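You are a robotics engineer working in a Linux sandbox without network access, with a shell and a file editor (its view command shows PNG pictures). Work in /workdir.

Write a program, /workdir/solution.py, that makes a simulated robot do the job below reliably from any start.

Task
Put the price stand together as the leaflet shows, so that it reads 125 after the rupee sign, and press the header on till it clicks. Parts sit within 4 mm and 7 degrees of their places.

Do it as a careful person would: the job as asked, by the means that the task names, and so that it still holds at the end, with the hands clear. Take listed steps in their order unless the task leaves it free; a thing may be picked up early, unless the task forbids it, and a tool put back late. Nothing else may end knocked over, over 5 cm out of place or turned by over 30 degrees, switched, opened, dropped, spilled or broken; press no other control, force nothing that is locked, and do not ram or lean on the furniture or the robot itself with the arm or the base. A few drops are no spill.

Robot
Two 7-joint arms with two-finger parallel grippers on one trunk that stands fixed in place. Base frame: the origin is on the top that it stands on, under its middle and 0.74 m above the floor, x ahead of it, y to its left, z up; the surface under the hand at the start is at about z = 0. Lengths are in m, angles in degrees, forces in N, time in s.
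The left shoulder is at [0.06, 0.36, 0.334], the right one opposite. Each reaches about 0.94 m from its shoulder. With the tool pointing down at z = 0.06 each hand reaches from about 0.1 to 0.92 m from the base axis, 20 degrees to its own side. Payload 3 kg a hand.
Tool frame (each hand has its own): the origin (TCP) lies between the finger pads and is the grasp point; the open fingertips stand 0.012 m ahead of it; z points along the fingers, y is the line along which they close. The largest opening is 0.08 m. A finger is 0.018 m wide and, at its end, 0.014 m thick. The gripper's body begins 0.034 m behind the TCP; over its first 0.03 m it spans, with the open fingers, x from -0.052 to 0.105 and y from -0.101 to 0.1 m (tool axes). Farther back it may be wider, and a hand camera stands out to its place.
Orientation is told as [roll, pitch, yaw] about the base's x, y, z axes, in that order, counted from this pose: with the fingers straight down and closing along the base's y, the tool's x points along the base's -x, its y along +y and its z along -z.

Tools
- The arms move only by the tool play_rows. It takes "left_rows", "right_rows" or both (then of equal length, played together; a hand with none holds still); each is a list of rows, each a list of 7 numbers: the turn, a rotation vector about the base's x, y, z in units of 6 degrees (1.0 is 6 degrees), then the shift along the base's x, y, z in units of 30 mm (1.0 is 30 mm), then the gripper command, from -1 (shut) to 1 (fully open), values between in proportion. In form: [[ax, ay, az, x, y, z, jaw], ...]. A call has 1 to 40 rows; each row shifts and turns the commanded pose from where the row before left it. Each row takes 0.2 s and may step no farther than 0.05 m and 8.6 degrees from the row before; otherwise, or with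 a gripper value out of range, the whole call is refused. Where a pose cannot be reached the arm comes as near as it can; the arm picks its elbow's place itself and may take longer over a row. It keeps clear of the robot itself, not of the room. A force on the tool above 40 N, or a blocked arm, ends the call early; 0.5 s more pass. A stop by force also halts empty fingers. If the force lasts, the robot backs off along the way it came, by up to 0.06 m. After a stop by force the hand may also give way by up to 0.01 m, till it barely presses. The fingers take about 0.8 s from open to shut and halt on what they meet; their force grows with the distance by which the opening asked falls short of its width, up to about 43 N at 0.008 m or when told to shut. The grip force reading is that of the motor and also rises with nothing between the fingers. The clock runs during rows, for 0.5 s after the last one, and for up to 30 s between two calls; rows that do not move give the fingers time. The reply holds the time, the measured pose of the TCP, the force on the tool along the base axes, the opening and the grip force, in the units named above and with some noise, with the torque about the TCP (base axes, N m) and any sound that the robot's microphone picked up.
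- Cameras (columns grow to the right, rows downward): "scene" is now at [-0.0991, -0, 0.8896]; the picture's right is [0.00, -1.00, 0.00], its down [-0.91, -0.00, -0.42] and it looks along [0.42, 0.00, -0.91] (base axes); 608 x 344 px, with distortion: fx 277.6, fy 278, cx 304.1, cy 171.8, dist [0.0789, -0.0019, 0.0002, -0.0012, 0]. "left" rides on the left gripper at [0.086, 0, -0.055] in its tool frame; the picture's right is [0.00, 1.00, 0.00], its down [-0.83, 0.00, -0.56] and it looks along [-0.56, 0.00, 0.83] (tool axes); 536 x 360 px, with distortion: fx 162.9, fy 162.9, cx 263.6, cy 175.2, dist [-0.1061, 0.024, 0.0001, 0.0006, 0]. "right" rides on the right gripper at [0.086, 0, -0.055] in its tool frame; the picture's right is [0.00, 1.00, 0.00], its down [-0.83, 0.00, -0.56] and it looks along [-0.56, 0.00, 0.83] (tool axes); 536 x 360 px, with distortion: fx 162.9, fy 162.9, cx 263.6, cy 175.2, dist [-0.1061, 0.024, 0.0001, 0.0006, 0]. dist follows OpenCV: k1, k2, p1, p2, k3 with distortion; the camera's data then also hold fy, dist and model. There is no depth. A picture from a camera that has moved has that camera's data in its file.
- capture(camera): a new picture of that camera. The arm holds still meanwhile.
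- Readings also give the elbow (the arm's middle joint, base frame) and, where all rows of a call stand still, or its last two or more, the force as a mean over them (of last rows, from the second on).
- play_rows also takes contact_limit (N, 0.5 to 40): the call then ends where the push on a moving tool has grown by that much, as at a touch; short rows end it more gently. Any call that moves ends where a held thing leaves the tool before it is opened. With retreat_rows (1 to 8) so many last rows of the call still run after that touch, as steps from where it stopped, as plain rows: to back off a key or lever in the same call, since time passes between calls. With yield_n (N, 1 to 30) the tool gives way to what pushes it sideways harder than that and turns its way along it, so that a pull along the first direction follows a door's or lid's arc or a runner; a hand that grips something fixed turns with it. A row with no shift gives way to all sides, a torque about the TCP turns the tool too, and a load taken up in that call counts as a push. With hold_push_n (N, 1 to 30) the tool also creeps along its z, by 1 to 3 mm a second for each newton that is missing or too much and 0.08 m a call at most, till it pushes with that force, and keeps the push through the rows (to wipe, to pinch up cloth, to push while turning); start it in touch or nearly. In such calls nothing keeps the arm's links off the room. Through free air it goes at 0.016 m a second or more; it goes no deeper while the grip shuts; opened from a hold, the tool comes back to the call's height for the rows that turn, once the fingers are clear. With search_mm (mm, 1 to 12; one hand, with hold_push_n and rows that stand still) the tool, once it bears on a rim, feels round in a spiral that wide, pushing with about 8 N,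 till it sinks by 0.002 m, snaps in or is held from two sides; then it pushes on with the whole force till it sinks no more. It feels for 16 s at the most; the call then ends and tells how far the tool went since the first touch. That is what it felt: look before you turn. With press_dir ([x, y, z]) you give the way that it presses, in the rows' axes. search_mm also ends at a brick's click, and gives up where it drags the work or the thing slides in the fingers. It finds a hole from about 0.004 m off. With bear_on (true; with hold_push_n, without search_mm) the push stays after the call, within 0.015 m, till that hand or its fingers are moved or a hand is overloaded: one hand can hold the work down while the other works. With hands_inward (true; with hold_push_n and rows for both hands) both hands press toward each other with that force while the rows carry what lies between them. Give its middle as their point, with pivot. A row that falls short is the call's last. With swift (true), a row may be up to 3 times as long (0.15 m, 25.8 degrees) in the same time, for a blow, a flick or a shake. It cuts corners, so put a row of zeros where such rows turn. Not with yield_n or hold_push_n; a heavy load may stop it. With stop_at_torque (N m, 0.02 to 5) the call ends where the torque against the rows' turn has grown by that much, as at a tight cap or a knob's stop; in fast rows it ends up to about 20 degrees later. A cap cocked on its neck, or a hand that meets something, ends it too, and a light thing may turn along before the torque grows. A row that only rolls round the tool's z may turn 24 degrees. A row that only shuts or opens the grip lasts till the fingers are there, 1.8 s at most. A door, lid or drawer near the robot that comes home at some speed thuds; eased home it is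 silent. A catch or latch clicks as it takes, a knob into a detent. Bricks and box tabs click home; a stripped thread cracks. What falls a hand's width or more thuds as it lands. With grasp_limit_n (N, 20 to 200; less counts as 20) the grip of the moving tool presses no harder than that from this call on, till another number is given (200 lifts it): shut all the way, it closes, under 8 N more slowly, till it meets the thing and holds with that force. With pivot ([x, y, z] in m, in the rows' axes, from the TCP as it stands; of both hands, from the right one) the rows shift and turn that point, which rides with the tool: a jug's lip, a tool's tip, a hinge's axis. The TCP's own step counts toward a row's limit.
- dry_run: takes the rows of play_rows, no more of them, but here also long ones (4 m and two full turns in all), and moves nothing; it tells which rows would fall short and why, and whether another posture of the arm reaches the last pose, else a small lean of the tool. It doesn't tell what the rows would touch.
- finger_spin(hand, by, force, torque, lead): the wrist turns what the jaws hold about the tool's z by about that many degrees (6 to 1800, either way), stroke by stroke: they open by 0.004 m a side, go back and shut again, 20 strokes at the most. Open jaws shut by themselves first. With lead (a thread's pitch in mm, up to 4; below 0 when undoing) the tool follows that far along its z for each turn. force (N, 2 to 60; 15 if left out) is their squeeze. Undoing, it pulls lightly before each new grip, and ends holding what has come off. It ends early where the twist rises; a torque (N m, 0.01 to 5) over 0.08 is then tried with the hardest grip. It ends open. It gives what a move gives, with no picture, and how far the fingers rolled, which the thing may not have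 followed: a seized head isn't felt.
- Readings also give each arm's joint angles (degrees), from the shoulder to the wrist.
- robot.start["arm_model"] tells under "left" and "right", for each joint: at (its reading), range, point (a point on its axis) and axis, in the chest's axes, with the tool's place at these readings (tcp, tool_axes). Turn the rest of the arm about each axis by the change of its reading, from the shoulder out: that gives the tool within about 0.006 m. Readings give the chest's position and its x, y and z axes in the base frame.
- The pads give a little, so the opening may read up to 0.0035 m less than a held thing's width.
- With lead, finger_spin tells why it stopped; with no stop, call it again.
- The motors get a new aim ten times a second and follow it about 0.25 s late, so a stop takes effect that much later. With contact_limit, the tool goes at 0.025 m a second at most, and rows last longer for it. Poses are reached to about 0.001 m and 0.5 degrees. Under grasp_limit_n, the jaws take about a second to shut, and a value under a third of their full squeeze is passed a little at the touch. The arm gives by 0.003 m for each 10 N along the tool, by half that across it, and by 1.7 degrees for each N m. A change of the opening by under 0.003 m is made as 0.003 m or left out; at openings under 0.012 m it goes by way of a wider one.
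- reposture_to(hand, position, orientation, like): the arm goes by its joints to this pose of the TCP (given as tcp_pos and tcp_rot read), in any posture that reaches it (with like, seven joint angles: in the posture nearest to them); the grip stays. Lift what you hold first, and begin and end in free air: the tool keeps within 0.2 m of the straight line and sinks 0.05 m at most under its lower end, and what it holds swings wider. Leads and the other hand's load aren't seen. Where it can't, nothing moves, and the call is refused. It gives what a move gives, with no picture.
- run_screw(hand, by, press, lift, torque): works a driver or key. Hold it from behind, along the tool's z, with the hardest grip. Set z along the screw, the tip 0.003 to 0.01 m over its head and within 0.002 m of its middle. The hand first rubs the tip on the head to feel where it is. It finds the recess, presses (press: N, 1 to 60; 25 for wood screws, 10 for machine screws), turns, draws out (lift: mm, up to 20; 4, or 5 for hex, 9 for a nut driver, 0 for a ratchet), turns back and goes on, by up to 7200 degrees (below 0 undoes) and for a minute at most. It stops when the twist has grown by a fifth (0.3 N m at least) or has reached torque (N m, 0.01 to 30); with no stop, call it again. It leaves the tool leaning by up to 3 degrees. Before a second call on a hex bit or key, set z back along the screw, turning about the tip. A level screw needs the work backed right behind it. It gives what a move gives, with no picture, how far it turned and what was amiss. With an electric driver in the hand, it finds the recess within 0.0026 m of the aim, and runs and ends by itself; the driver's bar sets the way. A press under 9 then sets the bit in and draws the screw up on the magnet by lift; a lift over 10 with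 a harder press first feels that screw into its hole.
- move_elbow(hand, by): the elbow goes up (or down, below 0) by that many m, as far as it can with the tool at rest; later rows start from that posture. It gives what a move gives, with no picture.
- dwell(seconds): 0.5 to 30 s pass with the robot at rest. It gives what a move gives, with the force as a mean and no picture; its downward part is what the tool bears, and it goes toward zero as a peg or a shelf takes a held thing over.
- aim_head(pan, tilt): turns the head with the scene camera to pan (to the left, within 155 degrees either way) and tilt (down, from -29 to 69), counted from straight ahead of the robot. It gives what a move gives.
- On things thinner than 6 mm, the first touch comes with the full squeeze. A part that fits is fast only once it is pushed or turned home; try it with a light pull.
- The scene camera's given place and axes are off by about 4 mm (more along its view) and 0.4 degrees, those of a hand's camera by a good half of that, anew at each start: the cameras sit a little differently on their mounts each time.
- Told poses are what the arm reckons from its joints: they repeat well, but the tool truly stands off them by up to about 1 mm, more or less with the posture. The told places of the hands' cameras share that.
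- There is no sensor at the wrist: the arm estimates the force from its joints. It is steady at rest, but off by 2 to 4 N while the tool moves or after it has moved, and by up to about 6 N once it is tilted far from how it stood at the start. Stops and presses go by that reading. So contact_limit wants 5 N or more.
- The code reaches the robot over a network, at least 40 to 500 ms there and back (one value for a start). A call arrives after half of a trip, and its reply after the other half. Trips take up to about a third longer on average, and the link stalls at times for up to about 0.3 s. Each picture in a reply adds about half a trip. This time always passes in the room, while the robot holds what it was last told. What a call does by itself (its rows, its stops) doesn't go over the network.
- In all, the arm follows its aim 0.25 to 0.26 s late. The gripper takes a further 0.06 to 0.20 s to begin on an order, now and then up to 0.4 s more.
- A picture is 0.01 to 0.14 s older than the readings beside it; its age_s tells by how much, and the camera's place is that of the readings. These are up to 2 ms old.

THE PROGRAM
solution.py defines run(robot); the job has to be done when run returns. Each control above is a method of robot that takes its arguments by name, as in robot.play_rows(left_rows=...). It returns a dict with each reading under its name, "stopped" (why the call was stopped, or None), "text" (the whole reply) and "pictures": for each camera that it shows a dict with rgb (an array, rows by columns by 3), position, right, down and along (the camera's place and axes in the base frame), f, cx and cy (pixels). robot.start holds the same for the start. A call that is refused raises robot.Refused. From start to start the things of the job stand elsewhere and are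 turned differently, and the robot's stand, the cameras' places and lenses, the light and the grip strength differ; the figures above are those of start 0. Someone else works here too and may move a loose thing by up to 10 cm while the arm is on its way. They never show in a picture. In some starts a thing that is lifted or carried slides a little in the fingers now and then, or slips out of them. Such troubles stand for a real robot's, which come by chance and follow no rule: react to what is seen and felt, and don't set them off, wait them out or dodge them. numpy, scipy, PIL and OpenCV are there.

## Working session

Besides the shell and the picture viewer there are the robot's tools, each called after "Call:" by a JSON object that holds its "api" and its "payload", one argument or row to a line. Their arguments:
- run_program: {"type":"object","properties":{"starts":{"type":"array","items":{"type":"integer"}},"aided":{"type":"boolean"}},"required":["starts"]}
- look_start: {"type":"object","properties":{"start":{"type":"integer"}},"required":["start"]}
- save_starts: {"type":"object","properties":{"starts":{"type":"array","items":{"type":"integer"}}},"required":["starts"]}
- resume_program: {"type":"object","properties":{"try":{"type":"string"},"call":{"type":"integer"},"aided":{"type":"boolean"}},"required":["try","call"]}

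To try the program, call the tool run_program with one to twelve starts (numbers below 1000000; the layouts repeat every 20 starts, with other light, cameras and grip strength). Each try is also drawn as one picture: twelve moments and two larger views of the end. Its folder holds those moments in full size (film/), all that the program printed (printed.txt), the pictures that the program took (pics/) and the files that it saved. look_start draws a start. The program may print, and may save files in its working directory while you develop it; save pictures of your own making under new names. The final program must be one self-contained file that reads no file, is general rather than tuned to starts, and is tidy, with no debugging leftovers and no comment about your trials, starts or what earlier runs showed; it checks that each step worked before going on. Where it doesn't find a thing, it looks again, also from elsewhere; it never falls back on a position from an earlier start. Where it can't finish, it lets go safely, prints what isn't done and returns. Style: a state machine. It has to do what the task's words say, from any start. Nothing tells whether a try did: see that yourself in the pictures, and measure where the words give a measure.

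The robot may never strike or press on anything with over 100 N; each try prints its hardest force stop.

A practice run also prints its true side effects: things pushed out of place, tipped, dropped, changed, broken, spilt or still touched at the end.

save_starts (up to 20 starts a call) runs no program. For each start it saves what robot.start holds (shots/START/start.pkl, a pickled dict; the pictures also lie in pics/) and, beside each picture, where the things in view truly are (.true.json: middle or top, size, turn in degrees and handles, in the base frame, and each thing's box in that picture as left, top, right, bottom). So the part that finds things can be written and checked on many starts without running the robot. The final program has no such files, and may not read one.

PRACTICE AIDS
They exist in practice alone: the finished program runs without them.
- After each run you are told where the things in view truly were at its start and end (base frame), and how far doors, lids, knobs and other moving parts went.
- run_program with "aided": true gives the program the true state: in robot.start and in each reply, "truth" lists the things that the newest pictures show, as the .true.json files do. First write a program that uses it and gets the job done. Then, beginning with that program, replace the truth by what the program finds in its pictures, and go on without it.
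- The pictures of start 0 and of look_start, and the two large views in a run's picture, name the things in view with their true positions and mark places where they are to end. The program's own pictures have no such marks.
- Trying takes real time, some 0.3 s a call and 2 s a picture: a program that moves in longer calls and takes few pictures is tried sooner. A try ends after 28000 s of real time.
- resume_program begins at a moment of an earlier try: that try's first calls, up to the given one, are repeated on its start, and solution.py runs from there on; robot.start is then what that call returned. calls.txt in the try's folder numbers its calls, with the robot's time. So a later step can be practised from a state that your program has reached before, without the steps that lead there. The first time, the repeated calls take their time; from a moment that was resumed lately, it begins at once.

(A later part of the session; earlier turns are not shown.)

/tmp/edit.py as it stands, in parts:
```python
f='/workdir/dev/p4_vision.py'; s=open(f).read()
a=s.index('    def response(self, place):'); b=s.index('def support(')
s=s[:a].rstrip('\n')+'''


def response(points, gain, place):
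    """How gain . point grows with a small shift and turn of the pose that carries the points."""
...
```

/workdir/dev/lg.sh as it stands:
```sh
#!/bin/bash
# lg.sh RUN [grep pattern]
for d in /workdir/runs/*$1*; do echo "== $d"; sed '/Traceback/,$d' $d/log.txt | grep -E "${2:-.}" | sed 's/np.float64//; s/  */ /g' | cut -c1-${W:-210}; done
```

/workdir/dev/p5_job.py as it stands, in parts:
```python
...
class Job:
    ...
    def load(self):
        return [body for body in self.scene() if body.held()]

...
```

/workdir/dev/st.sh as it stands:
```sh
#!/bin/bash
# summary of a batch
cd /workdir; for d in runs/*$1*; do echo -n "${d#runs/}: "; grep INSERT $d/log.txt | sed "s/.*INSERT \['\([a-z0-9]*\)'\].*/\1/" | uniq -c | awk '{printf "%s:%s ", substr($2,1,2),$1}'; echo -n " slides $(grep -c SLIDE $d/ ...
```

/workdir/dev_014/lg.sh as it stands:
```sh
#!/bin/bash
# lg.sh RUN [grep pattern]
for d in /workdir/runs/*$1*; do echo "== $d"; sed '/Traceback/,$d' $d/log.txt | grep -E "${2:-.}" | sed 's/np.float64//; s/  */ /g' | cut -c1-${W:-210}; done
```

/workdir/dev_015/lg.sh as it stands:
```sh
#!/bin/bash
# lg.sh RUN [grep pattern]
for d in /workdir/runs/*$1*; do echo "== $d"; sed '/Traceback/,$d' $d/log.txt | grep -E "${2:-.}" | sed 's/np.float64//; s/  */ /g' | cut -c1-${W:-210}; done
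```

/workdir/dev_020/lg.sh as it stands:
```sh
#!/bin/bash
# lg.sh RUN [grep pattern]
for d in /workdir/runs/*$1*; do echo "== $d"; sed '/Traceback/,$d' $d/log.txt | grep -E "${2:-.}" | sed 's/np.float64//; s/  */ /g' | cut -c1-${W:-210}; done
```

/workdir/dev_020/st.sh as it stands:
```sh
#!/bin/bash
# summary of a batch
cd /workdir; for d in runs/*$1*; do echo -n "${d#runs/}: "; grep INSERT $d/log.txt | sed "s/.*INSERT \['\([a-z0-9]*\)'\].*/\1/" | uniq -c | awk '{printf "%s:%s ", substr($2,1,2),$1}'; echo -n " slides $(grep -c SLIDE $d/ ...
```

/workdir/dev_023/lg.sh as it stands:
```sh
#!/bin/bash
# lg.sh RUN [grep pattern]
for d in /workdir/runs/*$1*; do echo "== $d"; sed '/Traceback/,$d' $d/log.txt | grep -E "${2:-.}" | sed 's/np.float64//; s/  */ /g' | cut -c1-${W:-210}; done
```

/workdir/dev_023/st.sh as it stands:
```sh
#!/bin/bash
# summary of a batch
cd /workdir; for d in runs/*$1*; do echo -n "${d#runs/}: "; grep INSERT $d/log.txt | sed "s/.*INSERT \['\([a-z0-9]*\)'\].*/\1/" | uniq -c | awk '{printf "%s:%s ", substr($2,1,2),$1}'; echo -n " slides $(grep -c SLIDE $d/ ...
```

Call:
{"api": "run_program", "payload": {
  "starts": [102,108,113,116,139,122,128,133,136,159,115,118],
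  "aided": true
}}

```text
start 102: the program ran to its end; ended at 376 s after 238 calls; force stops 0; side effects: none; picture: runs/023_start102/film.png
truly, at the start (base frame, m): price stand foot middle [0.226, 0.0, 0.023], turned 168.0 degrees; square stem middle [0.164, 0.261, 0.049], turned -93.0 degrees; price frame middle [0.296, 0.255, 0.057], turned -93.0 degrees; rupee sign tile middle [0.178, -0.209, 0.043], turned -91.0 degrees; figure one tile middle [0.248, -0.273, 0.065], turned -91.0 degrees; figure two tile middle [0.249, -0.145, 0.065], turned -91.0 degrees; figure five tile middle [0.179, -0.145, 0.043], turned -91.0 degrees; offer header middle [0.222, 0.258, 0.053], turned -93.0 degrees; price stand leaflet middle [0.473, -0.008, 0.133], turned -94.0 degrees; figure three tile middle [0.248, -0.209, 0.065], turned -91.0 degrees; tile holder middle [0.213, -0.209, 0.02], turned -91.0 degrees; figure seven tile middle [0.178, -0.273, 0.043], turned -91.0 degrees; parts holder middle [0.232, 0.258, 0.017], turned -93.0 degrees
truly, at the end (base frame, m): price stand foot middle [0.261, 0.021, 0.023], turned 168.0 degrees; square stem middle [0.167, 0.261, 0.024], turned -90.0 degrees; price frame middle [0.337, 0.253, 0.057], turned -93.0 degrees; rupee sign tile middle [0.178, -0.209, 0.043], turned -91.0 degrees; figure one tile middle [0.248, -0.273, 0.065], turned -91.0 degrees; figure two tile middle [0.249, -0.145, 0.065], turned -91.0 degrees; figure five tile middle [0.179, -0.145, 0.043], turned -91.0 degrees; offer header middle [0.263, 0.258, 0.053], turned -93.0 degrees; price stand leaflet middle [0.473, -0.008, 0.133], turned -94.0 degrees; parts holder middle [0.272, 0.256, 0.017], turned -93.0 degrees; figure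 three tile middle [0.248, -0.209, 0.065], turned -91.0 degrees
Not done: stem, frame, rupee, 1, 2, 5, header (picking up did not succeed)

start 108: the program ran to its end; ended at 561 s after 363 calls; force stops 0; side effects: none; picture: runs/023_start108/film.png
truly, at the start (base frame, m): price stand foot middle [0.303, -0.032, 0.023], turned 158.0 degrees; square stem middle [0.263, 0.234, 0.049], turned -77.0 degrees; price frame middle [0.392, 0.265, 0.057], turned -77.0 degrees; rupee sign tile middle [0.291, -0.259, 0.043], turned -83.0 degrees; figure one tile middle [0.368, -0.314, 0.065], turned -83.0 degrees; figure two tile middle [0.353, -0.187, 0.065], turned -83.0 degrees; figure five tile middle [0.283, -0.196, 0.043], turned -83.0 degrees; offer header middle [0.32, 0.248, 0.053], turned -77.0 degrees; price stand leaflet middle [0.566, -0.057, 0.133], turned -90.0 degrees; figure three tile middle [0.36, -0.251, 0.065], turned -83.0 degrees; figure seven tile middle [0.299, -0.323, 0.043], turned -83.0 degrees; tile holder middle [0.326, -0.255, 0.02], turned -83.0 degrees; parts holder middle [0.329, 0.25, 0.017], turned -77.0 degrees
truly, at the end (base frame, m): price stand foot middle [0.306, 0.011, 0.023], turned 159.0 degrees; square stem middle [0.306, 0.011, 0.057], turned -112.0 degrees; price frame middle [0.306, 0.011, 0.118], turned -112.0 degrees; rupee sign tile middle [0.333, 0.078, 0.142], turned -112.0 degrees; figure one tile middle [0.315, 0.034, 0.142], turned -112.0 degrees; figure two tile middle [0.297, -0.011, 0.142], turned -112.0 degrees; figure five tile middle [0.278, -0.055, 0.142], turned -112.0 degrees; offer header middle [0.306, 0.011, 0.192], turned -113.0 degrees; parts holder middle [0.329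, 0.25, 0.017], turned -77.0 degrees; figure three tile middle [0.36, -0.251, 0.065], turned -83.0 degrees; price stand leaflet middle [0.566, -0.057, 0.133], turned -90.0 degrees; tile holder middle [0.326, -0.255, 0.02], turned -83.0 degrees; figure seven tile middle [0.299, -0.323, 0.043], turned -83.0 degrees
The stand reads: rupee 1 2 5

start 113: the program ran to its end; ended at 626 s after 380 calls; force stops 0; side effects: none; picture: runs/023_start113/film.png
truly, at the start (base frame, m): price stand foot middle [0.327, -0.042, 0.023], turned -137.0 degrees; price frame middle [0.396, 0.193, 0.057], turned -100.0 degrees; rupee sign tile middle [0.275, -0.259, 0.043], turned -94.0 degrees; figure one tile middle [0.34, -0.328, 0.065], turned -94.0 degrees; figure two tile middle [0.349, -0.2, 0.065], turned -94.0 degrees; figure five tile middle [0.279, -0.195, 0.043], turned -94.0 degrees; offer header middle [0.323, 0.206, 0.053], turned -100.0 degrees; price stand leaflet middle [0.587, 0.043, 0.133], turned -95.0 degrees; parts holder middle [0.333, 0.204, 0.017], turned -100.0 degrees; figure three tile middle [0.344, -0.264, 0.065], turned -94.0 degrees; figure seven tile middle [0.27, -0.323, 0.043], turned -94.0 degrees; tile holder middle [0.31, -0.262, 0.02], turned -94.0 degrees
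truly, at the end (base frame, m): price stand foot middle [0.303, -0.028, 0.023], turned -137.0 degrees; square stem middle [0.303, -0.028, 0.057], turned -136.0 degrees; price frame middle [0.303, -0.028, 0.118], turned -136.0 degrees; rupee sign tile middle [0.355, 0.022, 0.142], turned -136.0 degrees; figure one tile middle [0.321, -0.011, 0.142], turned -136.0 degrees; figure two tile middle [0.286, -0.045, 0.142], turned -136.0 degrees; figure five tile middle [0.251, -0.079, 0.142], turned -136.0 degrees; offer header middle [0.303, -0.028, 0.192], turned -136.0 degrees; parts holder middle [0.333, 0.204, 0.017], turned -100.0 degrees; figure three tile middle [0.345, -0.264, 0.065], turned -94.0 degrees; price stand leaflet middle [0.587, 0.043, 0.133], turned -95.0 degrees; tile holder middle [0.31, -0.262, 0.02], turned -94.0 degrees; figure seven tile middle [0.27, -0.323, 0.043], turned -94.0 degrees
The stand reads: rupee 1 2 5

start 116: the program ran to its end; ended at 449 s after 333 calls; force stops 0; side effects: none; picture: runs/023_start116/film.png
truly, at the start (base frame, m): price stand foot middle [0.309, -0.032, 0.023], turned -120.0 degrees; square stem middle [0.261, 0.215, 0.049], turned -75.0 degrees; price frame middle [0.39, 0.249, 0.057], turned -75.0 degrees; rupee sign tile middle [0.293, -0.261, 0.043], turned -89.0 degrees; figure one tile middle [0.364, -0.323, 0.065], turned -89.0 degrees; figure two tile middle [0.361, -0.195, 0.065], turned -89.0 degrees; figure five tile middle [0.291, -0.197, 0.043], turned -89.0 degrees; offer header middle [0.318, 0.23, 0.053], turned -75.0 degrees; figure three tile middle [0.363, -0.259, 0.065], turned -89.0 degrees; price stand leaflet middle [0.563, -0.04, 0.133], turned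 -91.0 degrees; tile holder middle [0.328, -0.26, 0.02], turned -89.0 degrees; figure seven tile middle [0.294, -0.325, 0.043], turned -89.0 degrees; parts holder middle [0.327, 0.232, 0.017], turned -75.0 degrees
truly, at the end (base frame, m): price stand foot middle [0.263, 0.017, 0.023], turned -120.0 degrees; square stem middle [0.264, 0.017, 0.057], turned -120.0 degrees; price frame middle [0.264, 0.016, 0.118], turned -120.0 degrees; rupee sign tile middle [0.299, 0.079, 0.142], turned -120.0 degrees; figure one tile middle [0.276, 0.037, 0.142], turned -120.0 degrees; figure two tile middle [0.252, -0.005, 0.142], turned -120.0 degrees; figure five tile middle [0.227, -0.047, 0.142], turned -120.0 degrees; offer header middle [0.264, 0.016, 0.192], turned -120.0 degrees; parts holder middle [0.327, 0.232, 0.017], turned -75.0 degrees; figure three tile middle [0.363, -0.259, 0.065], turned -89.0 degrees; price stand leaflet middle [0.563, -0.04, 0.133], turned -91.0 degrees; tile holder middle [0.328, -0.26, 0.02], turned -89.0 degrees
The stand reads: rupee 1 2 5

start 139: the program ran to its end; ended at 653 s after 360 calls; force stops 0; side effects: none; picture: runs/023_start139/film.png
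truly, at the start (base frame, m): price stand foot middle [0.215, 0.057, 0.023], turned 80.0 degrees; square stem middle [0.208, 0.264, 0.049], turned -85.0 degrees; price frame middle [0.34, 0.275, 0.057], turned -85.0 degrees; rupee sign tile middle [0.234, -0.213, 0.043], turned -91.0 degrees; figure one tile middle [0.303, -0.279, 0.065], turned -91.0 degrees; figure two tile middle [0.305, -0.151, 0.065], turned -91.0 degrees; figure five tile middle [0.235, -0.149, 0.043], turned -91.0 degrees; offer header middle [0.266, 0.269, 0.053], turned -85.0 degrees; price stand leaflet middle [0.514, 0.102, 0.133], turned -85.0 degrees; figure three tile middle [0.304, -0.215, 0.065], turned -91.0 degrees; parts holder middle [0.275, 0.27, 0.017], turned -85.0 degrees; tile holder middle [0.269, -0.214, 0.02], turned -91.0 degrees; figure seven tile middle [0.233, -0.277, 0.043], turned -91.0 degrees
truly, at the end (base frame, m): price stand foot middle [0.162, 0.007, 0.023], turned 80.0 degrees; square stem middle [0.162, 0.007, 0.057], turned -100.0 degrees; price frame middle [0.162, 0.007, 0.118], turned -100.0 degrees; rupee sign tile middle [0.175, 0.078, 0.142], turned -100.0 degrees; figure one tile middle [0.167, 0.031, 0.142], turned -100.0 degrees; figure two tile middle [0.159, -0.016, 0.142], turned -100.0 degrees; figure five tile middle [0.15, -0.064, 0.142], turned -101.0 degrees; offer header middle [0.162, 0.007, 0.192], turned -100.0 degrees; figure three tile middle [0.304, -0.215, 0.065], turned -91.0 degrees; tile holder middle [0.269, -0.214, 0.02], turned -91.0 degrees; figure seven tile middle [0.233, -0.277, 0.043], turned -91.0 degrees; parts holder middle [0.276, 0.27, 0.017], turned -85.0 degrees; price stand leaflet middle [0.514, 0.102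, 0.133], turned -85.0 degrees
The stand reads: rupee 1 2 5

start 122: the program ran to its end; ended at 894 s after 716 calls; force stops 0; side effects: none; picture: runs/023_start122/film.png
truly, at the start (base frame, m): price stand foot middle [0.226, 0.0, 0.023], turned 168.0 degrees; square stem middle [0.164, 0.261, 0.049], turned -93.0 degrees; price frame middle [0.296, 0.255, 0.057], turned -93.0 degrees; rupee sign tile middle [0.179, -0.209, 0.043], turned -91.0 degrees; figure one tile middle [0.248, -0.273, 0.065], turned -91.0 degrees; figure two tile middle [0.249, -0.145, 0.065], turned -91.0 degrees; figure five tile middle [0.179, -0.145, 0.043], turned -91.0 degrees; offer header middle [0.222, 0.258, 0.053], turned -93.0 degrees; price stand leaflet middle [0.473, -0.008, 0.133], turned -93.0 degrees; figure three tile middle [0.249, -0.209, 0.065], turned -91.0 degrees; tile holder middle [0.214, -0.209, 0.02], turned -91.0 degrees; parts holder middle [0.232, 0.258, 0.017], turned -93.0 degrees; figure seven tile middle [0.178, -0.273, 0.043], turned -91.0 degrees
truly, at the end (base frame, m): price stand foot middle [0.265, 0.022, 0.023], turned 168.0 degrees; square stem middle [0.265, 0.022, 0.057], turned -101.0 degrees; price frame middle [0.265, 0.022, 0.118], turned -101.0 degrees; rupee sign tile middle [0.279, 0.092, 0.142], turned -101.0 degrees; figure one tile middle [0.27, 0.045, 0.142], turned -101.0 degrees; figure two tile middle [0.261, -0.002, 0.142], turned -101.0 degrees; figure five tile middle [0.252, -0.049, 0.142], turned -101.0 degrees; offer header middle [0.289, 0.26, 0.053], turned -93.0 degrees; price stand leaflet middle [0.473, -0.008, 0.133], turned -93.0 degrees; parts holder middle [0.274, 0.257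, 0.017], turned -93.0 degrees; figure three tile middle [0.249, -0.209, 0.065], turned -91.0 degrees
Not done: header (no arm can reach the next part)

start 128: the program ran to its end; ended at 586 s after 356 calls; force stops 0; side effects: none; picture: runs/023_start128/film.png
truly, at the start (base frame, m): price stand foot middle [0.303, -0.032, 0.023], turned 158.0 degrees; square stem middle [0.263, 0.234, 0.049], turned -77.0 degrees; price frame middle [0.392, 0.265, 0.057], turned -77.0 degrees; rupee sign tile middle [0.291, -0.259, 0.043], turned -83.0 degrees; figure one tile middle [0.368, -0.314, 0.065], turned -83.0 degrees; figure two tile middle [0.353, -0.187, 0.065], turned -83.0 degrees; figure five tile middle [0.283, -0.196, 0.043], turned -83.0 degrees; offer header middle [0.32, 0.248, 0.053], turned -77.0 degrees; price stand leaflet middle [0.566, -0.057, 0.133], turned -90.0 degrees; figure three tile middle [0.36, -0.251, 0.065], turned -83.0 degrees; figure seven tile middle [0.299, -0.323, 0.043], turned -83.0 degrees; tile holder middle [0.326, -0.255, 0.02], turned -83.0 degrees; parts holder middle [0.329, 0.25, 0.017], turned -77.0 degrees
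truly, at the end (base frame, m): price stand foot middle [0.303, 0.01, 0.023], turned 158.0 degrees; square stem middle [0.303, 0.01, 0.057], turned -112.0 degrees; price frame middle [0.303, 0.01, 0.118], turned -112.0 degrees; rupee sign tile middle [0.33, 0.077, 0.142], turned -112.0 degrees; figure one tile middle [0.312, 0.032, 0.142], turned -112.0 degrees; figure two tile middle [0.293, -0.013, 0.142], turned -112.0 degrees; figure five tile middle [0.276, -0.057, 0.142], turned -112.0 degrees; offer header middle [0.303, 0.01, 0.192], turned -112.0 degrees; parts holder middle [0.329, 0.25, 0.017], turned -77.0 degrees; figure three tile middle [0.36, -0.251, 0.065], turned -83.0 degrees; price stand leaflet middle [0.566, -0.057, 0.133], turned -90.0 degrees; tile holder middle [0.326, -0.255, 0.02], turned -83.0 degrees; figure seven tile middle [0.299, -0.323, 0.043], turned -83.0 degrees
The stand reads: rupee 1 2 5

start 133: the program ran to its end; ended at 277 s after 195 calls; force stops 0; side effects: none; picture: runs/023_start133/film.png
truly, at the start (base frame, m): price stand foot middle [0.327, -0.042, 0.023], turned -137.0 degrees; square stem middle [0.266, 0.216, 0.049], turned -100.0 degrees; price frame middle [0.397, 0.193, 0.057], turned -100.0 degrees; rupee sign tile middle [0.275, -0.259, 0.043], turned -94.0 degrees; figure one tile middle [0.34, -0.328, 0.065], turned -94.0 degrees; figure two tile middle [0.349, -0.2, 0.065], turned -94.0 degrees; figure five tile middle [0.279, -0.195, 0.043], turned -94.0 degrees; offer header middle [0.323, 0.206, 0.053], turned -100.0 degrees; price stand leaflet middle [0.587, 0.043, 0.133], turned -95.0 degrees; figure three tile middle [0.344, -0.264, 0.065], turned -94.0 degrees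; figure seven tile middle [0.27, -0.323, 0.043], turned -94.0 degrees; tile holder middle [0.309, -0.262, 0.02], turned -94.0 degrees; parts holder middle [0.333, 0.204, 0.017], turned -100.0 degrees
truly, at the end (base frame, m): price stand foot middle [0.303, -0.028, 0.023], turned -137.0 degrees; square stem middle [0.257, 0.21, 0.051], turned -100.0 degrees; price frame middle [0.397, 0.193, 0.057], turned -100.0 degrees; rupee sign tile middle [0.275, -0.259, 0.043], turned -94.0 degrees; figure one tile middle [0.34, -0.328, 0.065], turned -94.0 degrees; figure two tile middle [0.349, -0.2, 0.065], turned -94.0 degrees; figure five tile middle [0.279, -0.195, 0.043], turned -94.0 degrees; offer header middle [0.323, 0.206, 0.053], turned -100.0 degrees; parts holder middle [0.333, 0.204, 0.017], turned -100.0 degrees; price stand leaflet middle [0.587, 0.043, 0.133], turned -95.0 degrees
Not done: stem, frame, rupee, 1, 2, 5, header (picking up did not succeed)

start 136: the program ran to its end; ended at 337 s after 228 calls; force stops 0; side effects: none; picture: runs/023_start136/film.png
truly, at the start (base frame, m): price stand foot middle [0.309, -0.032, 0.023], turned -120.0 degrees; square stem middle [0.261, 0.215, 0.049], turned -75.0 degrees; price frame middle [0.39, 0.249, 0.057], turned -75.0 degrees; rupee sign tile middle [0.293, -0.261, 0.043], turned -89.0 degrees; figure one tile middle [0.364, -0.323, 0.065], turned -89.0 degrees; figure two tile middle [0.361, -0.195, 0.065], turned -89.0 degrees; figure five tile middle [0.291, -0.197, 0.043], turned -89.0 degrees; offer header middle [0.318, 0.23, 0.053], turned -75.0 degrees; price stand leaflet middle [0.563, -0.04, 0.133], turned -91.0 degrees; figure three tile middle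 [0.363, -0.259, 0.065], turned -89.0 degrees; parts holder middle [0.327, 0.232, 0.017], turned -75.0 degrees; tile holder middle [0.328, -0.26, 0.02], turned -89.0 degrees; figure seven tile middle [0.294, -0.325, 0.043], turned -89.0 degrees
truly, at the end (base frame, m): price stand foot middle [0.28, -0.032, 0.023], turned -120.0 degrees; square stem middle [0.281, -0.032, 0.057], turned -120.0 degrees; price frame middle [0.438, 0.262, 0.021], turned -81.0 degrees; rupee sign tile middle [0.293, -0.261, 0.043], turned -89.0 degrees; figure one tile middle [0.364, -0.323, 0.065], turned -89.0 degrees; figure two tile middle [0.361, -0.195, 0.065], turned -89.0 degrees; figure five tile middle [0.291, -0.197, 0.043], turned -89.0 degrees; offer header middle [0.317, 0.23, 0.053], turned -75.0 degrees; figure three tile middle [0.363, -0.259, 0.065], turned -89.0 degrees; price stand leaflet middle [0.563, -0.04, 0.133], turned -91.0 degrees; tile holder middle [0.328, -0.26, 0.02], turned -89.0 degrees; figure seven tile middle [0.294, -0.325, 0.043], turned -89.0 degrees; rakhi packet middle [0.015, -0.725, 0.009], turned -87.0 degrees; parts holder middle [0.327, 0.232, 0.017], turned -75.0 degrees
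Not done: frame, rupee, 1, 2, 5, header (picking up did not succeed)

start 159: the program ran to its end; ended at 496 s after 394 calls; force stops 0; side effects: none; picture: runs/023_start159/film.png
truly, at the start (base frame, m): price stand foot middle [0.215, 0.057, 0.023], turned 80.0 degrees; square stem middle [0.208, 0.264, 0.049], turned -85.0 degrees; price frame middle [0.34, 0.275, 0.057], turned -85.0 degrees; rupee sign tile middle [0.234, -0.213, 0.043], turned -91.0 degrees; figure one tile middle [0.303, -0.279, 0.065], turned -91.0 degrees; figure two tile middle [0.305, -0.151, 0.065], turned -91.0 degrees; figure five tile middle [0.235, -0.149, 0.043], turned -91.0 degrees; offer header middle [0.266, 0.269, 0.053], turned -85.0 degrees; price stand leaflet middle [0.514, 0.102, 0.133], turned -85.0 degrees; figure three tile middle [0.304, -0.215, 0.065], turned -91.0 degrees; tile holder middle [0.269, -0.214, 0.02], turned -91.0 degrees; parts holder middle [0.276, 0.27, 0.017], turned -85.0 degrees; figure seven tile middle [0.233, -0.277, 0.043], turned -91.0 degrees
truly, at the end (base frame, m): price stand foot middle [0.194, 0.021, 0.023], turned 79.0 degrees; square stem middle [0.194, 0.021, 0.057], turned -101.0 degrees; price frame middle [0.194, 0.021, 0.118], turned -101.0 degrees; rupee sign tile middle [0.207, 0.092, 0.142], turned -101.0 degrees; figure one tile middle [0.198, 0.045, 0.142], turned -101.0 degrees; figure two tile middle [0.188, -0.002, 0.142], turned -101.0 degrees; figure five tile middle [0.179, -0.05, 0.142], turned -101.0 degrees; offer header middle [0.194, 0.021, 0.192], turned -101.0 degrees; figure three tile middle [0.303, -0.215, 0.065], turned -91.0 degrees; tile holder middle [0.268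, -0.214, 0.02], turned -91.0 degrees; parts holder middle [0.274, 0.27, 0.017], turned -85.0 degrees; figure seven tile middle [0.232, -0.277, 0.043], turned -91.0 degrees; price stand leaflet middle [0.514, 0.102, 0.133], turned -85.0 degrees
The stand reads: rupee 1 2 5

start 115: the program ran to its end; ended at 512 s after 367 calls; force stops 0; side effects: none; picture: runs/023_start115/film.png
truly, at the start (base frame, m): price stand foot middle [0.198, 0.027, 0.023], turned -49.0 degrees; square stem middle [0.159, 0.28, 0.049], turned -96.0 degrees; price frame middle [0.291, 0.266, 0.057], turned -96.0 degrees; rupee sign tile middle [0.182, -0.207, 0.043], turned -88.0 degrees; figure one tile middle [0.253, -0.269, 0.065], turned -88.0 degrees; figure two tile middle [0.25, -0.141, 0.065], turned -88.0 degrees; figure five tile middle [0.18, -0.143, 0.043], turned -88.0 degrees; offer header middle [0.216, 0.274, 0.053], turned -96.0 degrees; price stand leaflet middle [0.485, 0.057, 0.133], turned -97.0 degrees; figure three tile middle [0.252, -0.205, 0.065], turned -88.0 degrees; parts holder middle [0.226, 0.273, 0.017], turned -96.0 degrees; tile holder middle [0.217, -0.206, 0.02], turned -88.0 degrees; figure seven tile middle [0.183, -0.271, 0.043], turned -88.0 degrees
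truly, at the end (base frame, m): price stand foot middle [0.198, 0.027, 0.023], turned -49.0 degrees; square stem middle [0.198, 0.027, 0.057], turned -139.0 degrees; price frame middle [0.198, 0.027, 0.118], turned -140.0 degrees; rupee sign tile middle [0.253, 0.073, 0.142], turned -140.0 degrees; figure one tile middle [0.216, 0.043, 0.142], turned -140.0 degrees; figure two tile middle [0.179, 0.011, 0.142], turned -140.0 degrees; figure five tile middle [0.142, -0.02, 0.142], turned -139.0 degrees; offer header middle [0.198, 0.027, 0.192], turned -140.0 degrees; parts holder middle [0.266, 0.272, 0.017], turned -96.0 degrees; figure three tile middle [0.252, -0.205, 0.065], turned -88.0 degrees; price stand leaflet middle [0.485, 0.057, 0.133], turned -97.0 degrees; tile holder middle [0.217, -0.206, 0.02], turned -88.0 degrees; figure seven tile middle [0.183, -0.271, 0.043], turned -88.0 degrees
The stand reads: rupee 1 2 5

start 118: the program ran to its end; ended at 584 s after 397 calls; force stops 0; side effects: none; picture: runs/023_start118/film.png
truly, at the start (base frame, m): price stand foot middle [0.163, -0.038, 0.023], turned 76.0 degrees; square stem middle [0.162, 0.231, 0.049], turned -88.0 degrees; price frame middle [0.295, 0.236, 0.057], turned -88.0 degrees; rupee sign tile middle [0.177, -0.258, 0.043], turned -95.0 degrees; figure one tile middle [0.241, -0.328, 0.065], turned -95.0 degrees; figure two tile middle [0.252, -0.201, 0.065], turned -95.0 degrees; figure five tile middle [0.183, -0.195, 0.043], turned -95.0 degrees; offer header middle [0.22, 0.233, 0.053], turned -88.0 degrees; price stand leaflet middle [0.431, -0.125, 0.133], turned -91.0 degrees; figure three tile middle [0.247, -0.265, 0.065], turned -95.0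 degrees; parts holder middle [0.23, 0.234, 0.017], turned -88.0 degrees; tile holder middle [0.212, -0.262, 0.02], turned -95.0 degrees
truly, at the end (base frame, m): price stand foot middle [0.163, -0.038, 0.023], turned 76.0 degrees; square stem middle [0.163, -0.038, 0.057], turned -104.0 degrees; price frame middle [0.164, -0.038, 0.118], turned -104.0 degrees; rupee sign tile middle [0.181, 0.032, 0.142], turned -104.0 degrees; figure one tile middle [0.17, -0.015, 0.142], turned -104.0 degrees; figure two tile middle [0.158, -0.061, 0.142], turned -104.0 degrees; figure five tile middle [0.147, -0.108, 0.142], turned -104.0 degrees; offer header middle [0.164, -0.038, 0.192], turned -104.0 degrees; figure three tile middle [0.283, -0.253, 0.065], turned -96.0 degrees; price stand leaflet middle [0.431, -0.125, 0.133], turned -91.0 degrees; tile holder middle [0.248, -0.249, 0.02], turned -96.0 degrees; figure seven tile middle [0.205, -0.308, 0.043], turned -96.0 degrees; parts holder middle [0.231, 0.234, 0.017], turned -87.0 degrees
The stand reads: rupee 1 2 5
```

```bash
cd /workdir; dev/st.sh 023; for s in 102 133 136; do dev/lg.sh 023_start$s | grep -B7 -A3 -m1 LOST; done; dev/lg.sh 023_start122 "header|SLIDE|!!" | cut -c1-170 | head -60
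```

```text
023_start102:  slides 0 | 114 LOST ['stem'] h=123.6 | 238 GIVE_UP ['stem']  t=374.2
023_start108: st:1 fr:1 ru:1 1:1 2:1 5:2 he:1  slides 1 t=561.3
023_start113: st:1 fr:1 ru:1 1:1 2:2 5:2 he:1  slides 0 t=625.7
023_start115: st:1 fr:1 ru:1 1:1 2:1 5:1 he:1  slides 0 t=511.8
023_start116: st:1 fr:1 ru:1 1:1 2:1 5:1 he:1  slides 0 t=449.1
023_start118: st:1 fr:1 ru:1 1:1 2:1 5:3 he:1  slides 1 t=583.8
023_start122: st:1 fr:1 ru:1 1:1 2:1 5:7  slides 3 | 463 LOST ['header'] h=91.4 | 716 GIVE_UP ['header']  t=843.9
023_start128: st:1 fr:1 ru:1 1:1 2:1 5:1 he:1  slides 3 t=585.7
023_start133:  slides 0 | 72 LOST ['stem'] h=213.0 | 195 GIVE_UP ['stem']  t=276.2
023_start136: st:1  slides 0 | 114 LOST ['frame'] h=150.0 | 228 GIVE_UP ['frame']  t=335.7
023_start139: st:1 fr:1 ru:1 1:1 2:1 5:1 he:1  slides 0 t=653.0
023_start159: st:1 fr:1 ru:4 1:1 2:1 5:1 he:1  slides 1 t=496.2
108 174.2 seen take_hold stem 0.75 z 6.0
109 177.5 grip 0.04 0.0399 F [ 2.3 0.4 -0.5]
110 179.6 home_in True [ 0.27 -0.05 0.2 0.04 -0.06 -0.1 ] F [-0.4 1.2 1.8]
111 181.1 grip 0 0.0201 F [-0.5 1.7 2. ]
112 181.1 noted [-1.6 -0.1 -0.1 0.1 -0. 0. ] T[-1. -0.1 -0. ]/-0.4/t0 s0.69
113 183.3 CARRY ['stem'] r h=16.9 F=[-0.1 0.9 -1.3] w=20.1 
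114 184.8 !! play_rows {} STOP stopped in row 4 (right hand): the held thing left the tool; the commanded pose is now the measured one
114 184.8 LOST ['stem'] r h=123.6 F=[-0.8 1.3 -0.4] w=0.0 
115 186.1 grip 0.036 0.036 F [-0.8 1.5 -0.2]
116 187.9 SURVEY ['stem'] r 
125 203.2 track True 4 foot s0.98 T[ 0.6 0.2 -0.3]/0.3/t0 ; parts s0.93 T[ 1.8 -0.1 -8.6]/0.0/t0 ; stem s0.29 [ 0.2 -0.7 -0.1 0.1 0.4 -0.2] T[39.3 -2.4 23.7]/-3.1/t111
 66 111.5 seen take_hold stem 0.83 z 6.0
 67 113.1 grip 0.04 0.04 F [ 1.4 0.2 -1.9]
 68 115.1 home_in True [ 0.16 0.33 0.57 -0.09 -0.21 0.1 ] F [1.3 0.2 0.3]
 69 116.3 grip 0 0.0198 F [1.4 0.1 0.5]
 70 116.3 noted [-0.3 0.1 -0. -0. -0. 0. ] T[ 0.1 -0.2 0.4]/-0.1/t0 s0.71
 71 118.0 CARRY ['stem'] r h=17.8 F=[ 0.7 -0.6 -2.2] w=19.8 
 72 119.7 !! play_rows {} STOP heard: thud | stopped in row 6 (right hand): the held thing left the tool; the commanded pose is now the measured one
 72 119.7 LOST ['stem'] r h=213.0 F=[ 1.2 -1.1 -1.7] w=0.0 
 73 120.9 grip 0.036 0.0358 F [ 2.6 -1.6 -1.5]
 74 122.3 SURVEY ['stem'] r 
 82 134.9 track True 4 foot s0.98 T[ 0.7 0.2 -0.4]/-0.2/t0 ; parts s0.94 T[ 1.2 0.7 -8.6]/-0.3/t0 ; stem s0.27 [ 0.5 0.4 0. -0.1 0.1 0.1] T[10.8 7.2 -3.1]/-0.2/t17
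105 170.0 seen take_hold frame 0.92 z 18.0
106 172.0 grip 0.034 0.034 F [-0.1 1.1 0.9]
109 175.8 home_in True [ 0.13 -0.54 1.83 0.01 -0.07 -0.02] F [-0.6 1.1 1.7]
110 177.1 grip 0 0.0139 F [0.9 1.4 1.8]
111 177.1 noted [ 0.2 -0.5 -0.1 0.4 -0. 0. ] T[ 0.6 -0.6 -0.1]/-0.5/t1 s0.81
112 179.2 CARRY ['frame'] r h=-36.6 F=[ 0.1 -0.1 -1.2] w=13.3 
114 181.8 !! play_rows {} STOP heard: thud | stopped in row 1 (right hand): the held thing left the tool; the commanded pose is now the measured one
114 181.8 LOST ['frame'] r h=150.0 F=[-0.6 1. 0.4] w=0.0 
115 182.9 grip 0.03 0.0299 F [-0.5 1.1 0.6]
116 184.4 SURVEY ['frame'] r 
124 195.5 trial parts holder 0.78 [326.7 232. -0.8]
== /workdir/runs/023_start122
 75 123.4 plan r header c1.0 o-40 y90 l0 0>0
 81 138.0 seen take_hold header 0.98 z 18.0
131 214.5 !! play_rows {'hold_push_n': 10, 'search_mm': 3, 'press_dir': [0, 0, -1]} STOP the right tool went since the first touch: [0.0002, -0.0012, -0.03] | stopped in 
215 340.6 SLIDE rupee [ 0.5 -0.1 4.6 0. 0. -0. ] T[-0.4 0.2 1.3]/0.2/t1
319 486.1 SLIDE 5 [ 0.1 -0.1 5.3 -0. 0.1 -0.1] T[-0.6 -1. 0.2]/0.2/t1
351 526.3 SLIDE 5 [-0.4 -0.2 5.9 0.1 -0.4 -0. ] T[-0.4 -0.8 -0.3]/0.3/t0
432 632.0 CHOOSE ['header'] l 
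433 634.6 SWAP_ARMS ['header'] l 
440 653.3 SURVEY ['header'] r 
448 664.1 track True 4 foot s0.97 T[ 0.1 0. -0.1]/0.2/t0 ; parts s0.98 T[ 1.5 0.1 -8.2]/0.2/t0 ; header s0.90 [ 0.8 0.8 -0.1 0. -0.3 -0.2] T[ 0.9 0.3 -0.2]/0.1/t0 ; frame
448 664.1 CHOOSE ['header'] r 
449 664.1 plan r header c0.0 o0 y90 l0 0>0
449 664.1 PICK ['header'] r 
451 668.6 track True 1 parts s0.95 T[ 1.8 0.7 -8.2]/0.4/t0 ; header s0.88 [ 0.1 -0. -0. 0. 0.2 0.1] T[ 0.8 0.1 -0.1]/0.4/t0
455 672.7 track True 3 parts s0.97 T[ 1.1 0.8 -8. ]/0.3/t0 ; header s0.97 [ 0.6 0.4 -0. 0. 0. -0. ] T[0.5 0.7 0.1]/0.3/t0
455 672.7 seen take_hold header 0.96 z 18.0
462 683.1 CARRY ['header'] r h=-113.5 F=[-0.7 0.5 0.8] w=3.9 
463 685.5 !! play_rows {} STOP heard: thud | stopped in row 7 (right hand): the held thing left the tool; the commanded pose is now the measured one
463 685.5 LOST ['header'] r h=91.4 F=[-0.6 1.3 1.3] w=0.0 
465 688.4 SURVEY ['header'] r 
473 700.5 track True 4 foot s0.95 T[-0. -0.1 -0.2]/0.3/t0 ; parts s0.98 T[ 0.7 -0. -8.2]/-0.0/t0 ; header s0.30 [-0.5 0.6 -0. 0. 0.1 -0.6] T[-24.9 -2. -0.1]/-0.7/t0 ; fra
473 700.5 CHOOSE ['header'] r 
474 700.5 plan r header c0.0 o0 y90 l0 0>0
474 700.5 PICK ['header'] r 
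476 705.5 track True 1 parts s0.92 T[ 0.9 0.4 -8.5]/0.1/t0 ; header s0.20 [-0.3 3.8 0. -0. -0.2 -0.5] T[-24.6 1.7 -0.4]/-0.4/t0
480 709.7 track True 3 parts s0.94 T[ 0.3 0.5 -8.2]/0.1/t0 ; header s0.21 [-1.4 3.7 0. 0. -0.2 0.7] T[-26.2 1.8 -0.1]/0.7/t0
480 709.7 seen take_hold header 0.21 z 18.0
480 709.7 SURVEY ['header'] r 
489 724.4 track True 4 foot s0.97 T[-0. -0.2 -0.1]/0.3/t0 ; parts s0.96 T[ 0.7 -0.1 -8. ]/-0.0/t0 ; header s0.33 [-0.2 8.4 -0. 0. 0.2 -1. ] T[-24.2 5.7 0.1]/-1.1/t0 ; fra
489 724.4 CHOOSE ['header'] r 
490 724.4 plan r header c0.0 o0 y90 l0 0>0
490 724.4 PICK ['header'] r 
492 729.1 track True 1 parts s0.94 T[ 0.7 0.2 -8.4]/0.1/t0 ; header s0.00 [-0.1 -0. 0. -0. -0. -0. ] T[-24.6 -2.3 -0.3]/0.1/t0
496 733.5 track True 3 parts s0.95 T[ 0.3 0.5 -8. ]/0.1/t0 ; header s0.17 [-1.1 2.6 0. 0. -0.1 1.1] T[-25.9 0.7 0.1]/1.1/t0
496 733.5 seen take_hold header 0.17 z 18.0
496 733.5 SURVEY ['header'] r 
505 748.3 track True 4 foot s0.96 T[ 0.1 -0. -0.2]/0.2/t0 ; parts s0.96 T[ 1. -0. -8.1]/-0.1/t0 ; header s0.30 [-0.1 3.2 -0.1 0. 0.1 -0.9] T[-24.1 0.7 -0.1]/-1.0/t0 ; fra
505 748.3 CHOOSE ['header'] r 
506 748.3 plan r header c0.0 o0 y90 l0 0>0
506 748.3 PICK ['header'] r 
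508 753.0 track True 1 parts s0.94 T[ 1. 0.6 -8.3]/0.2/t0 ; header s0.20 [ 0.2 2.1 -0. 0. 0. 0.6] T[-23.9 0.2 -0.2]/0.7/t0
512 757.1 track True 3 parts s0.95 T[ 0.4 0.5 -8.2]/0.1/t0 ; header s0.16 [-0.6 2.1 0. 0. 0. 1.3] T[-25.3 0.1 -0.1]/1.4/t0
512 757.1 seen take_hold header 0.16 z 18.0
512 757.1 SURVEY ['header'] r 
521 771.7 track True 4 foot s0.97 T[-0. -0. -0.3]/0.2/t0 ; parts s0.96 T[ 1. -0.3 -7.7]/0.1/t0 ; header s0.39 [ 1.1 2.5 -0. -0. 0.6 2.6] T[-22.5 -0.4 0.4]/2.6/t0 ; frame 
521 771.7 CHOOSE ['header'] r 
522 771.7 plan r header c0.0 o0 y90 l0 0>0
522 771.7 PICK ['header'] r 
524 776.1 track True 1 parts s0.92 T[ 0.9 0.2 -8.2]/0.1/t0 ; header s0.10 [-0. 0.2 0. 0. -0.1 0.1] T[-24.3 -2. -0.1]/0.2/t0
528 780.1 track True 3 parts s0.94 T[ 0.3 0.6 -7.8]/0.0/t0 ; header s0.20 [-1.2 -3.4 0. -0. 0.1 0.7] T[-26.2 -5.2 0.3]/0.8/t0
528 780.1 seen take_hold header 0.21 z 18.0
528 780.1 SURVEY ['header'] r 
537 795.5 track True 4 foot s0.97 T[ 0.1 -0.2 -0.2]/0.2/t0 ; parts s0.96 T[ 0.9 -0.3 -8.1]/-0.1/t0 ; header s0.32 [-0.4 -5.6 -0. -0. 0. -1.1] T[-25. -8.4 -0. ]/-1.1/t0 ; 
537 795.5 CHOOSE ['header'] r 
538 795.5 plan r header c0.0 o0 y90 l0 0>0
538 795.5 PICK ['header'] r 
540 800.2 track True 1 parts s0.92 T[ 0.7 0.4 -8.1]/0.1/t0 ; header s0.10 [-0.2 -9.7 0. 0. -0.1 -0.4] T[-25.3 -11.8 -0. ]/-0.3/t0
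544 804.3 track True 3 parts s0.95 T[ 0.2 0.6 -8. ]/0.1/t0 ; header s0.22 [-1.4 -8.5 0. -0. -0.1 0.7] T[-26.9 -10.2 0.1]/0.7/t0
544 804.3 seen take_hold header 0.22 z 18.0
```

```bash
cd /workdir; ls runs/023_start136/film runs/023_start136/pics | head -40; for s in 102 133 136 122; do dev/lg.sh 023_start$s track | tail -1; done; python - <<'E'
import pickle
c=pickle.load(open('/workdir/runs/023_start136/rec.pkl','rb'))['calls']
t=[x[2]['truth'] for x in c if x[0]=='capture' and x[2].get('truth')][-3]
for x in (t['things'] if isinstance(t,dict) else t): print(x)
E
```

```text
runs/023_start136/film:
00_0s.png
01_17s.png
02_55s.png
03_73s.png
04_92s.png
05_110s.png
06_140s.png
07_167s.png
08_199s.png
09_237s.png
10_298s.png
11_337s.png

runs/023_start136/pics:
000_left.json
000_left.png
000_right.json
000_right.png
000_scene.json
000_scene.png
010_left.json
010_left.png
013_left.json
013_left.png
015_left.json
015_left.png
018_left.json
018_left.png
022_left.json
022_left.png
024_left.json
024_left.png
029_left.json
029_left.png
032_left.json
032_left.png
034_left.json
034_left.png
049_left.json
237 374.2 track True 4 foot s0.98 T[ 0.7 -0. -0. ]/0.5/t0 ; parts s0.93 T[ 1.4 -0.2 -8.5]/0.1/t0 ; stem s0.29 [ 0.1 -0.6 -0.1 0.1 0.2 -0. ] T[38.5 -2.5 23.8]/-2.9/t111
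194 276.2 track True 4 foot s0.98 T[ 0.5 0.1 -0.2]/-0.1/t0 ; parts s0.95 T[ 0.9 0.5 -8.6]/-0.3/t0 ; stem s0.23 [ 0.6 0.3 -0. -0. 0.3 0. ] T[10.8 6.8 -3.1]/-0.3/t17
227 335.7 track True 4 foot s0.96 T[ 0.7 -0.1 -0. ]/-0.1/t0 ; parts s0.97 T[ 0.7 -0.5 -8.2]/-0.5/t0 ; frame s0.27 [ 1.5 -0.1 0.2 -0. 0.8 0.8] T[-45.6 -13.8 36. ]/6.3/t80 ; stem s0.79 [ 0.1 0. -0.2 -0.3 -0.1 -0.
569 843.9 track True 4 foot s0.97 T[-0.1 -0.3 -0.4]/0.2/t0 ; parts s0.97 T[ 0.9 -0.5 -7.6]/0.1/t0 ; header s0.41 [ 1. 8.9 0.1 -0. 0.7 1.3] T[-22.4 5.8 0.6]/1.4/t0 ; frame s0.86 [ 0. -0.1 -0.2 -0.4 -0. 0.4] T[-0
{'name': 'price stand foot', 'centre': [0.28, -0.032, 0.023], 'size': [0.125, 0.125, 0.046], 'yaw': -120.0, 'tilt': 0, 'foot_top_z': [0.0, 0.046]}
{'name': 'square stem', 'centre': [0.281, -0.032, 0.057], 'size': [0.02, 0.02, 0.085], 'yaw': -120.0, 'tilt': 0, 'foot_top_z': [0.014, 0.099]}
{'name': 'price frame', 'centre': [0.438, 0.262, 0.021], 'size': [0.198, 0.03, 0.078], 'yaw': -81.0, 'tilt': 80, 'foot_top_z': [-0.002, 0.044]}
{'name': 'rupee sign tile', 'centre': [0.293, -0.261, 0.043], 'size': [0.044, 0.005, 0.07], 'yaw': -89.0, 'tilt': 0, 'foot_top_z': [0.008, 0.078]}
{'name': 'figure one tile', 'centre': [0.364, -0.323, 0.065], 'size': [0.044, 0.005, 0.07], 'yaw': -89.0, 'tilt': 0, 'foot_top_z': [0.03, 0.1]}
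{'name': 'figure two tile', 'centre': [0.361, -0.195, 0.065], 'size': [0.044, 0.005, 0.07], 'yaw': -89.0, 'tilt': 0, 'foot_top_z': [0.03, 0.1]}
{'name': 'figure five tile', 'centre': [0.291, -0.197, 0.043], 'size': [0.044, 0.005, 0.07], 'yaw': -89.0, 'tilt': 0, 'foot_top_z': [0.008, 0.078]}
{'name': 'offer header', 'centre': [0.317, 0.23, 0.053], 'size': [0.198, 0.014, 0.07], 'yaw': -75.0, 'tilt': 0, 'foot_top_z': [0.018, 0.088]}
{'name': 'figure three tile', 'centre': [0.363, -0.259, 0.065], 'size': [0.044, 0.005, 0.07], 'yaw': -89.0, 'tilt': 0, 'foot_top_z': [0.03, 0.1]}
{'name': 'price stand leaflet', 'centre': [0.563, -0.04, 0.133], 'size': [0.42, 0.193, 0.265], 'yaw': -91.0, 'tilt': 0, 'foot_top_z': [0.0, 0.265]}
{'name': 'tile holder', 'centre': [0.328, -0.26, 0.02], 'size': [0.2, 0.14, 0.039], 'yaw': -89.0, 'tilt': 0, 'foot_top_z': [0.0, 0.039]}
{'name': 'figure seven tile', 'centre': [0.294, -0.325, 0.043], 'size': [0.044, 0.005, 0.07], 'yaw': -89.0, 'tilt': 0, 'foot_top_z': [0.008, 0.078]}
{'name': 'rakhi packet', 'centre': [0.015, -0.725, 0.009], 'size': [0.11, 0.04, 0.017], 'yaw': -87.0, 'tilt': 0, 'foot_top_z': [0.0, 0.017]}
```

View /workdir/runs/023_start136/film.png

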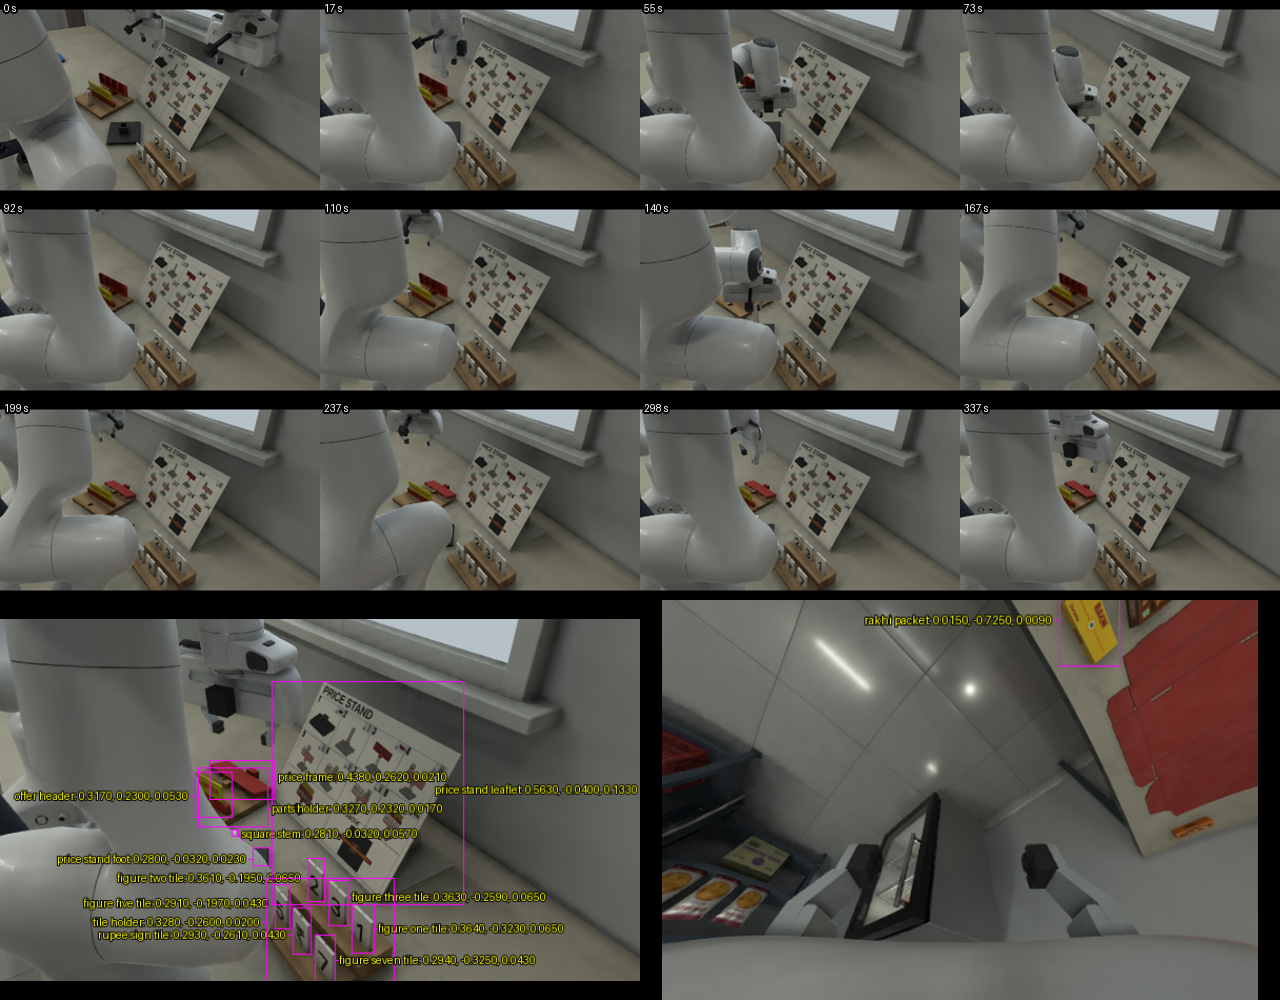

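```bash
cd /workdir; cat dev/mont.py | head -20; python - <<'E'
import glob,cv2,numpy as np,pickle
out=[]
for r,after in(('023_start102',114),('023_start133',72),('023_start136',114)):
    fs=sorted(glob.glob(f'/workdir/runs/{r}/pics/*_right.png'))
    fs=[f for f in fs if int(f.split('/')[-1][:3])>after]
    print(r,[f.split('/')[-1][:3] for f in fs[:9]])
    out.append(np.hstack([cv2.imread(f)[:280] for f in (fs[1],fs[4],fs[5])]))
cv2.imwrite('/tmp/a.png',np.vstack(out))
E
```

```text
import sys,pickle,cv2,numpy as np
# usage: mont.py run out scale cols names...
run,out,sc,cols=sys.argv[1],sys.argv[2],float(sys.argv[3]),int(sys.argv[4])
S=pickle.load(open(run+'/shots.pkl','rb'))
names=sys.argv[5:]
ims=[]
for s in S:
    if names and s['name'] not in names: continue
    im=s['pic']['rgb']
    if s['cam']!='scene': im=im[:300][::-1,::-1]
    im=np.clip(im.astype(float)*230/np.percentile(im,99.5),0,255).astype(np.uint8)
    im=cv2.resize(im,None,fx=sc,fy=sc,interpolation=cv2.INTER_CUBIC).copy()
    cv2.putText(im,s['name'],(5,18),0,0.6,(0,255,0),2)
    ims.append(im)
H=max(i.shape[0] for i in ims);W=max(i.shape[1] for i in ims)
ims=[np.pad(i,((0,H-i.shape[0]),(0,W-i.shape[1]),(0,0))) for i in ims]
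while len(ims)%cols: ims.append(ims[0]*0)
cv2.imwrite(out,np.vstack([np.hstack(ims[i:i+cols]) for i in range(0,len(ims),cols)])[...,::-1])
023_start102 ['117', '120', '122', '124', '128', '130', '132', '137', '145']
023_start133 ['074', '077', '080', '082', '087', '094', '096', '098', '101']
023_start136 ['117', '119', '124', '126', '128', '135', '143', '145', '147']
```

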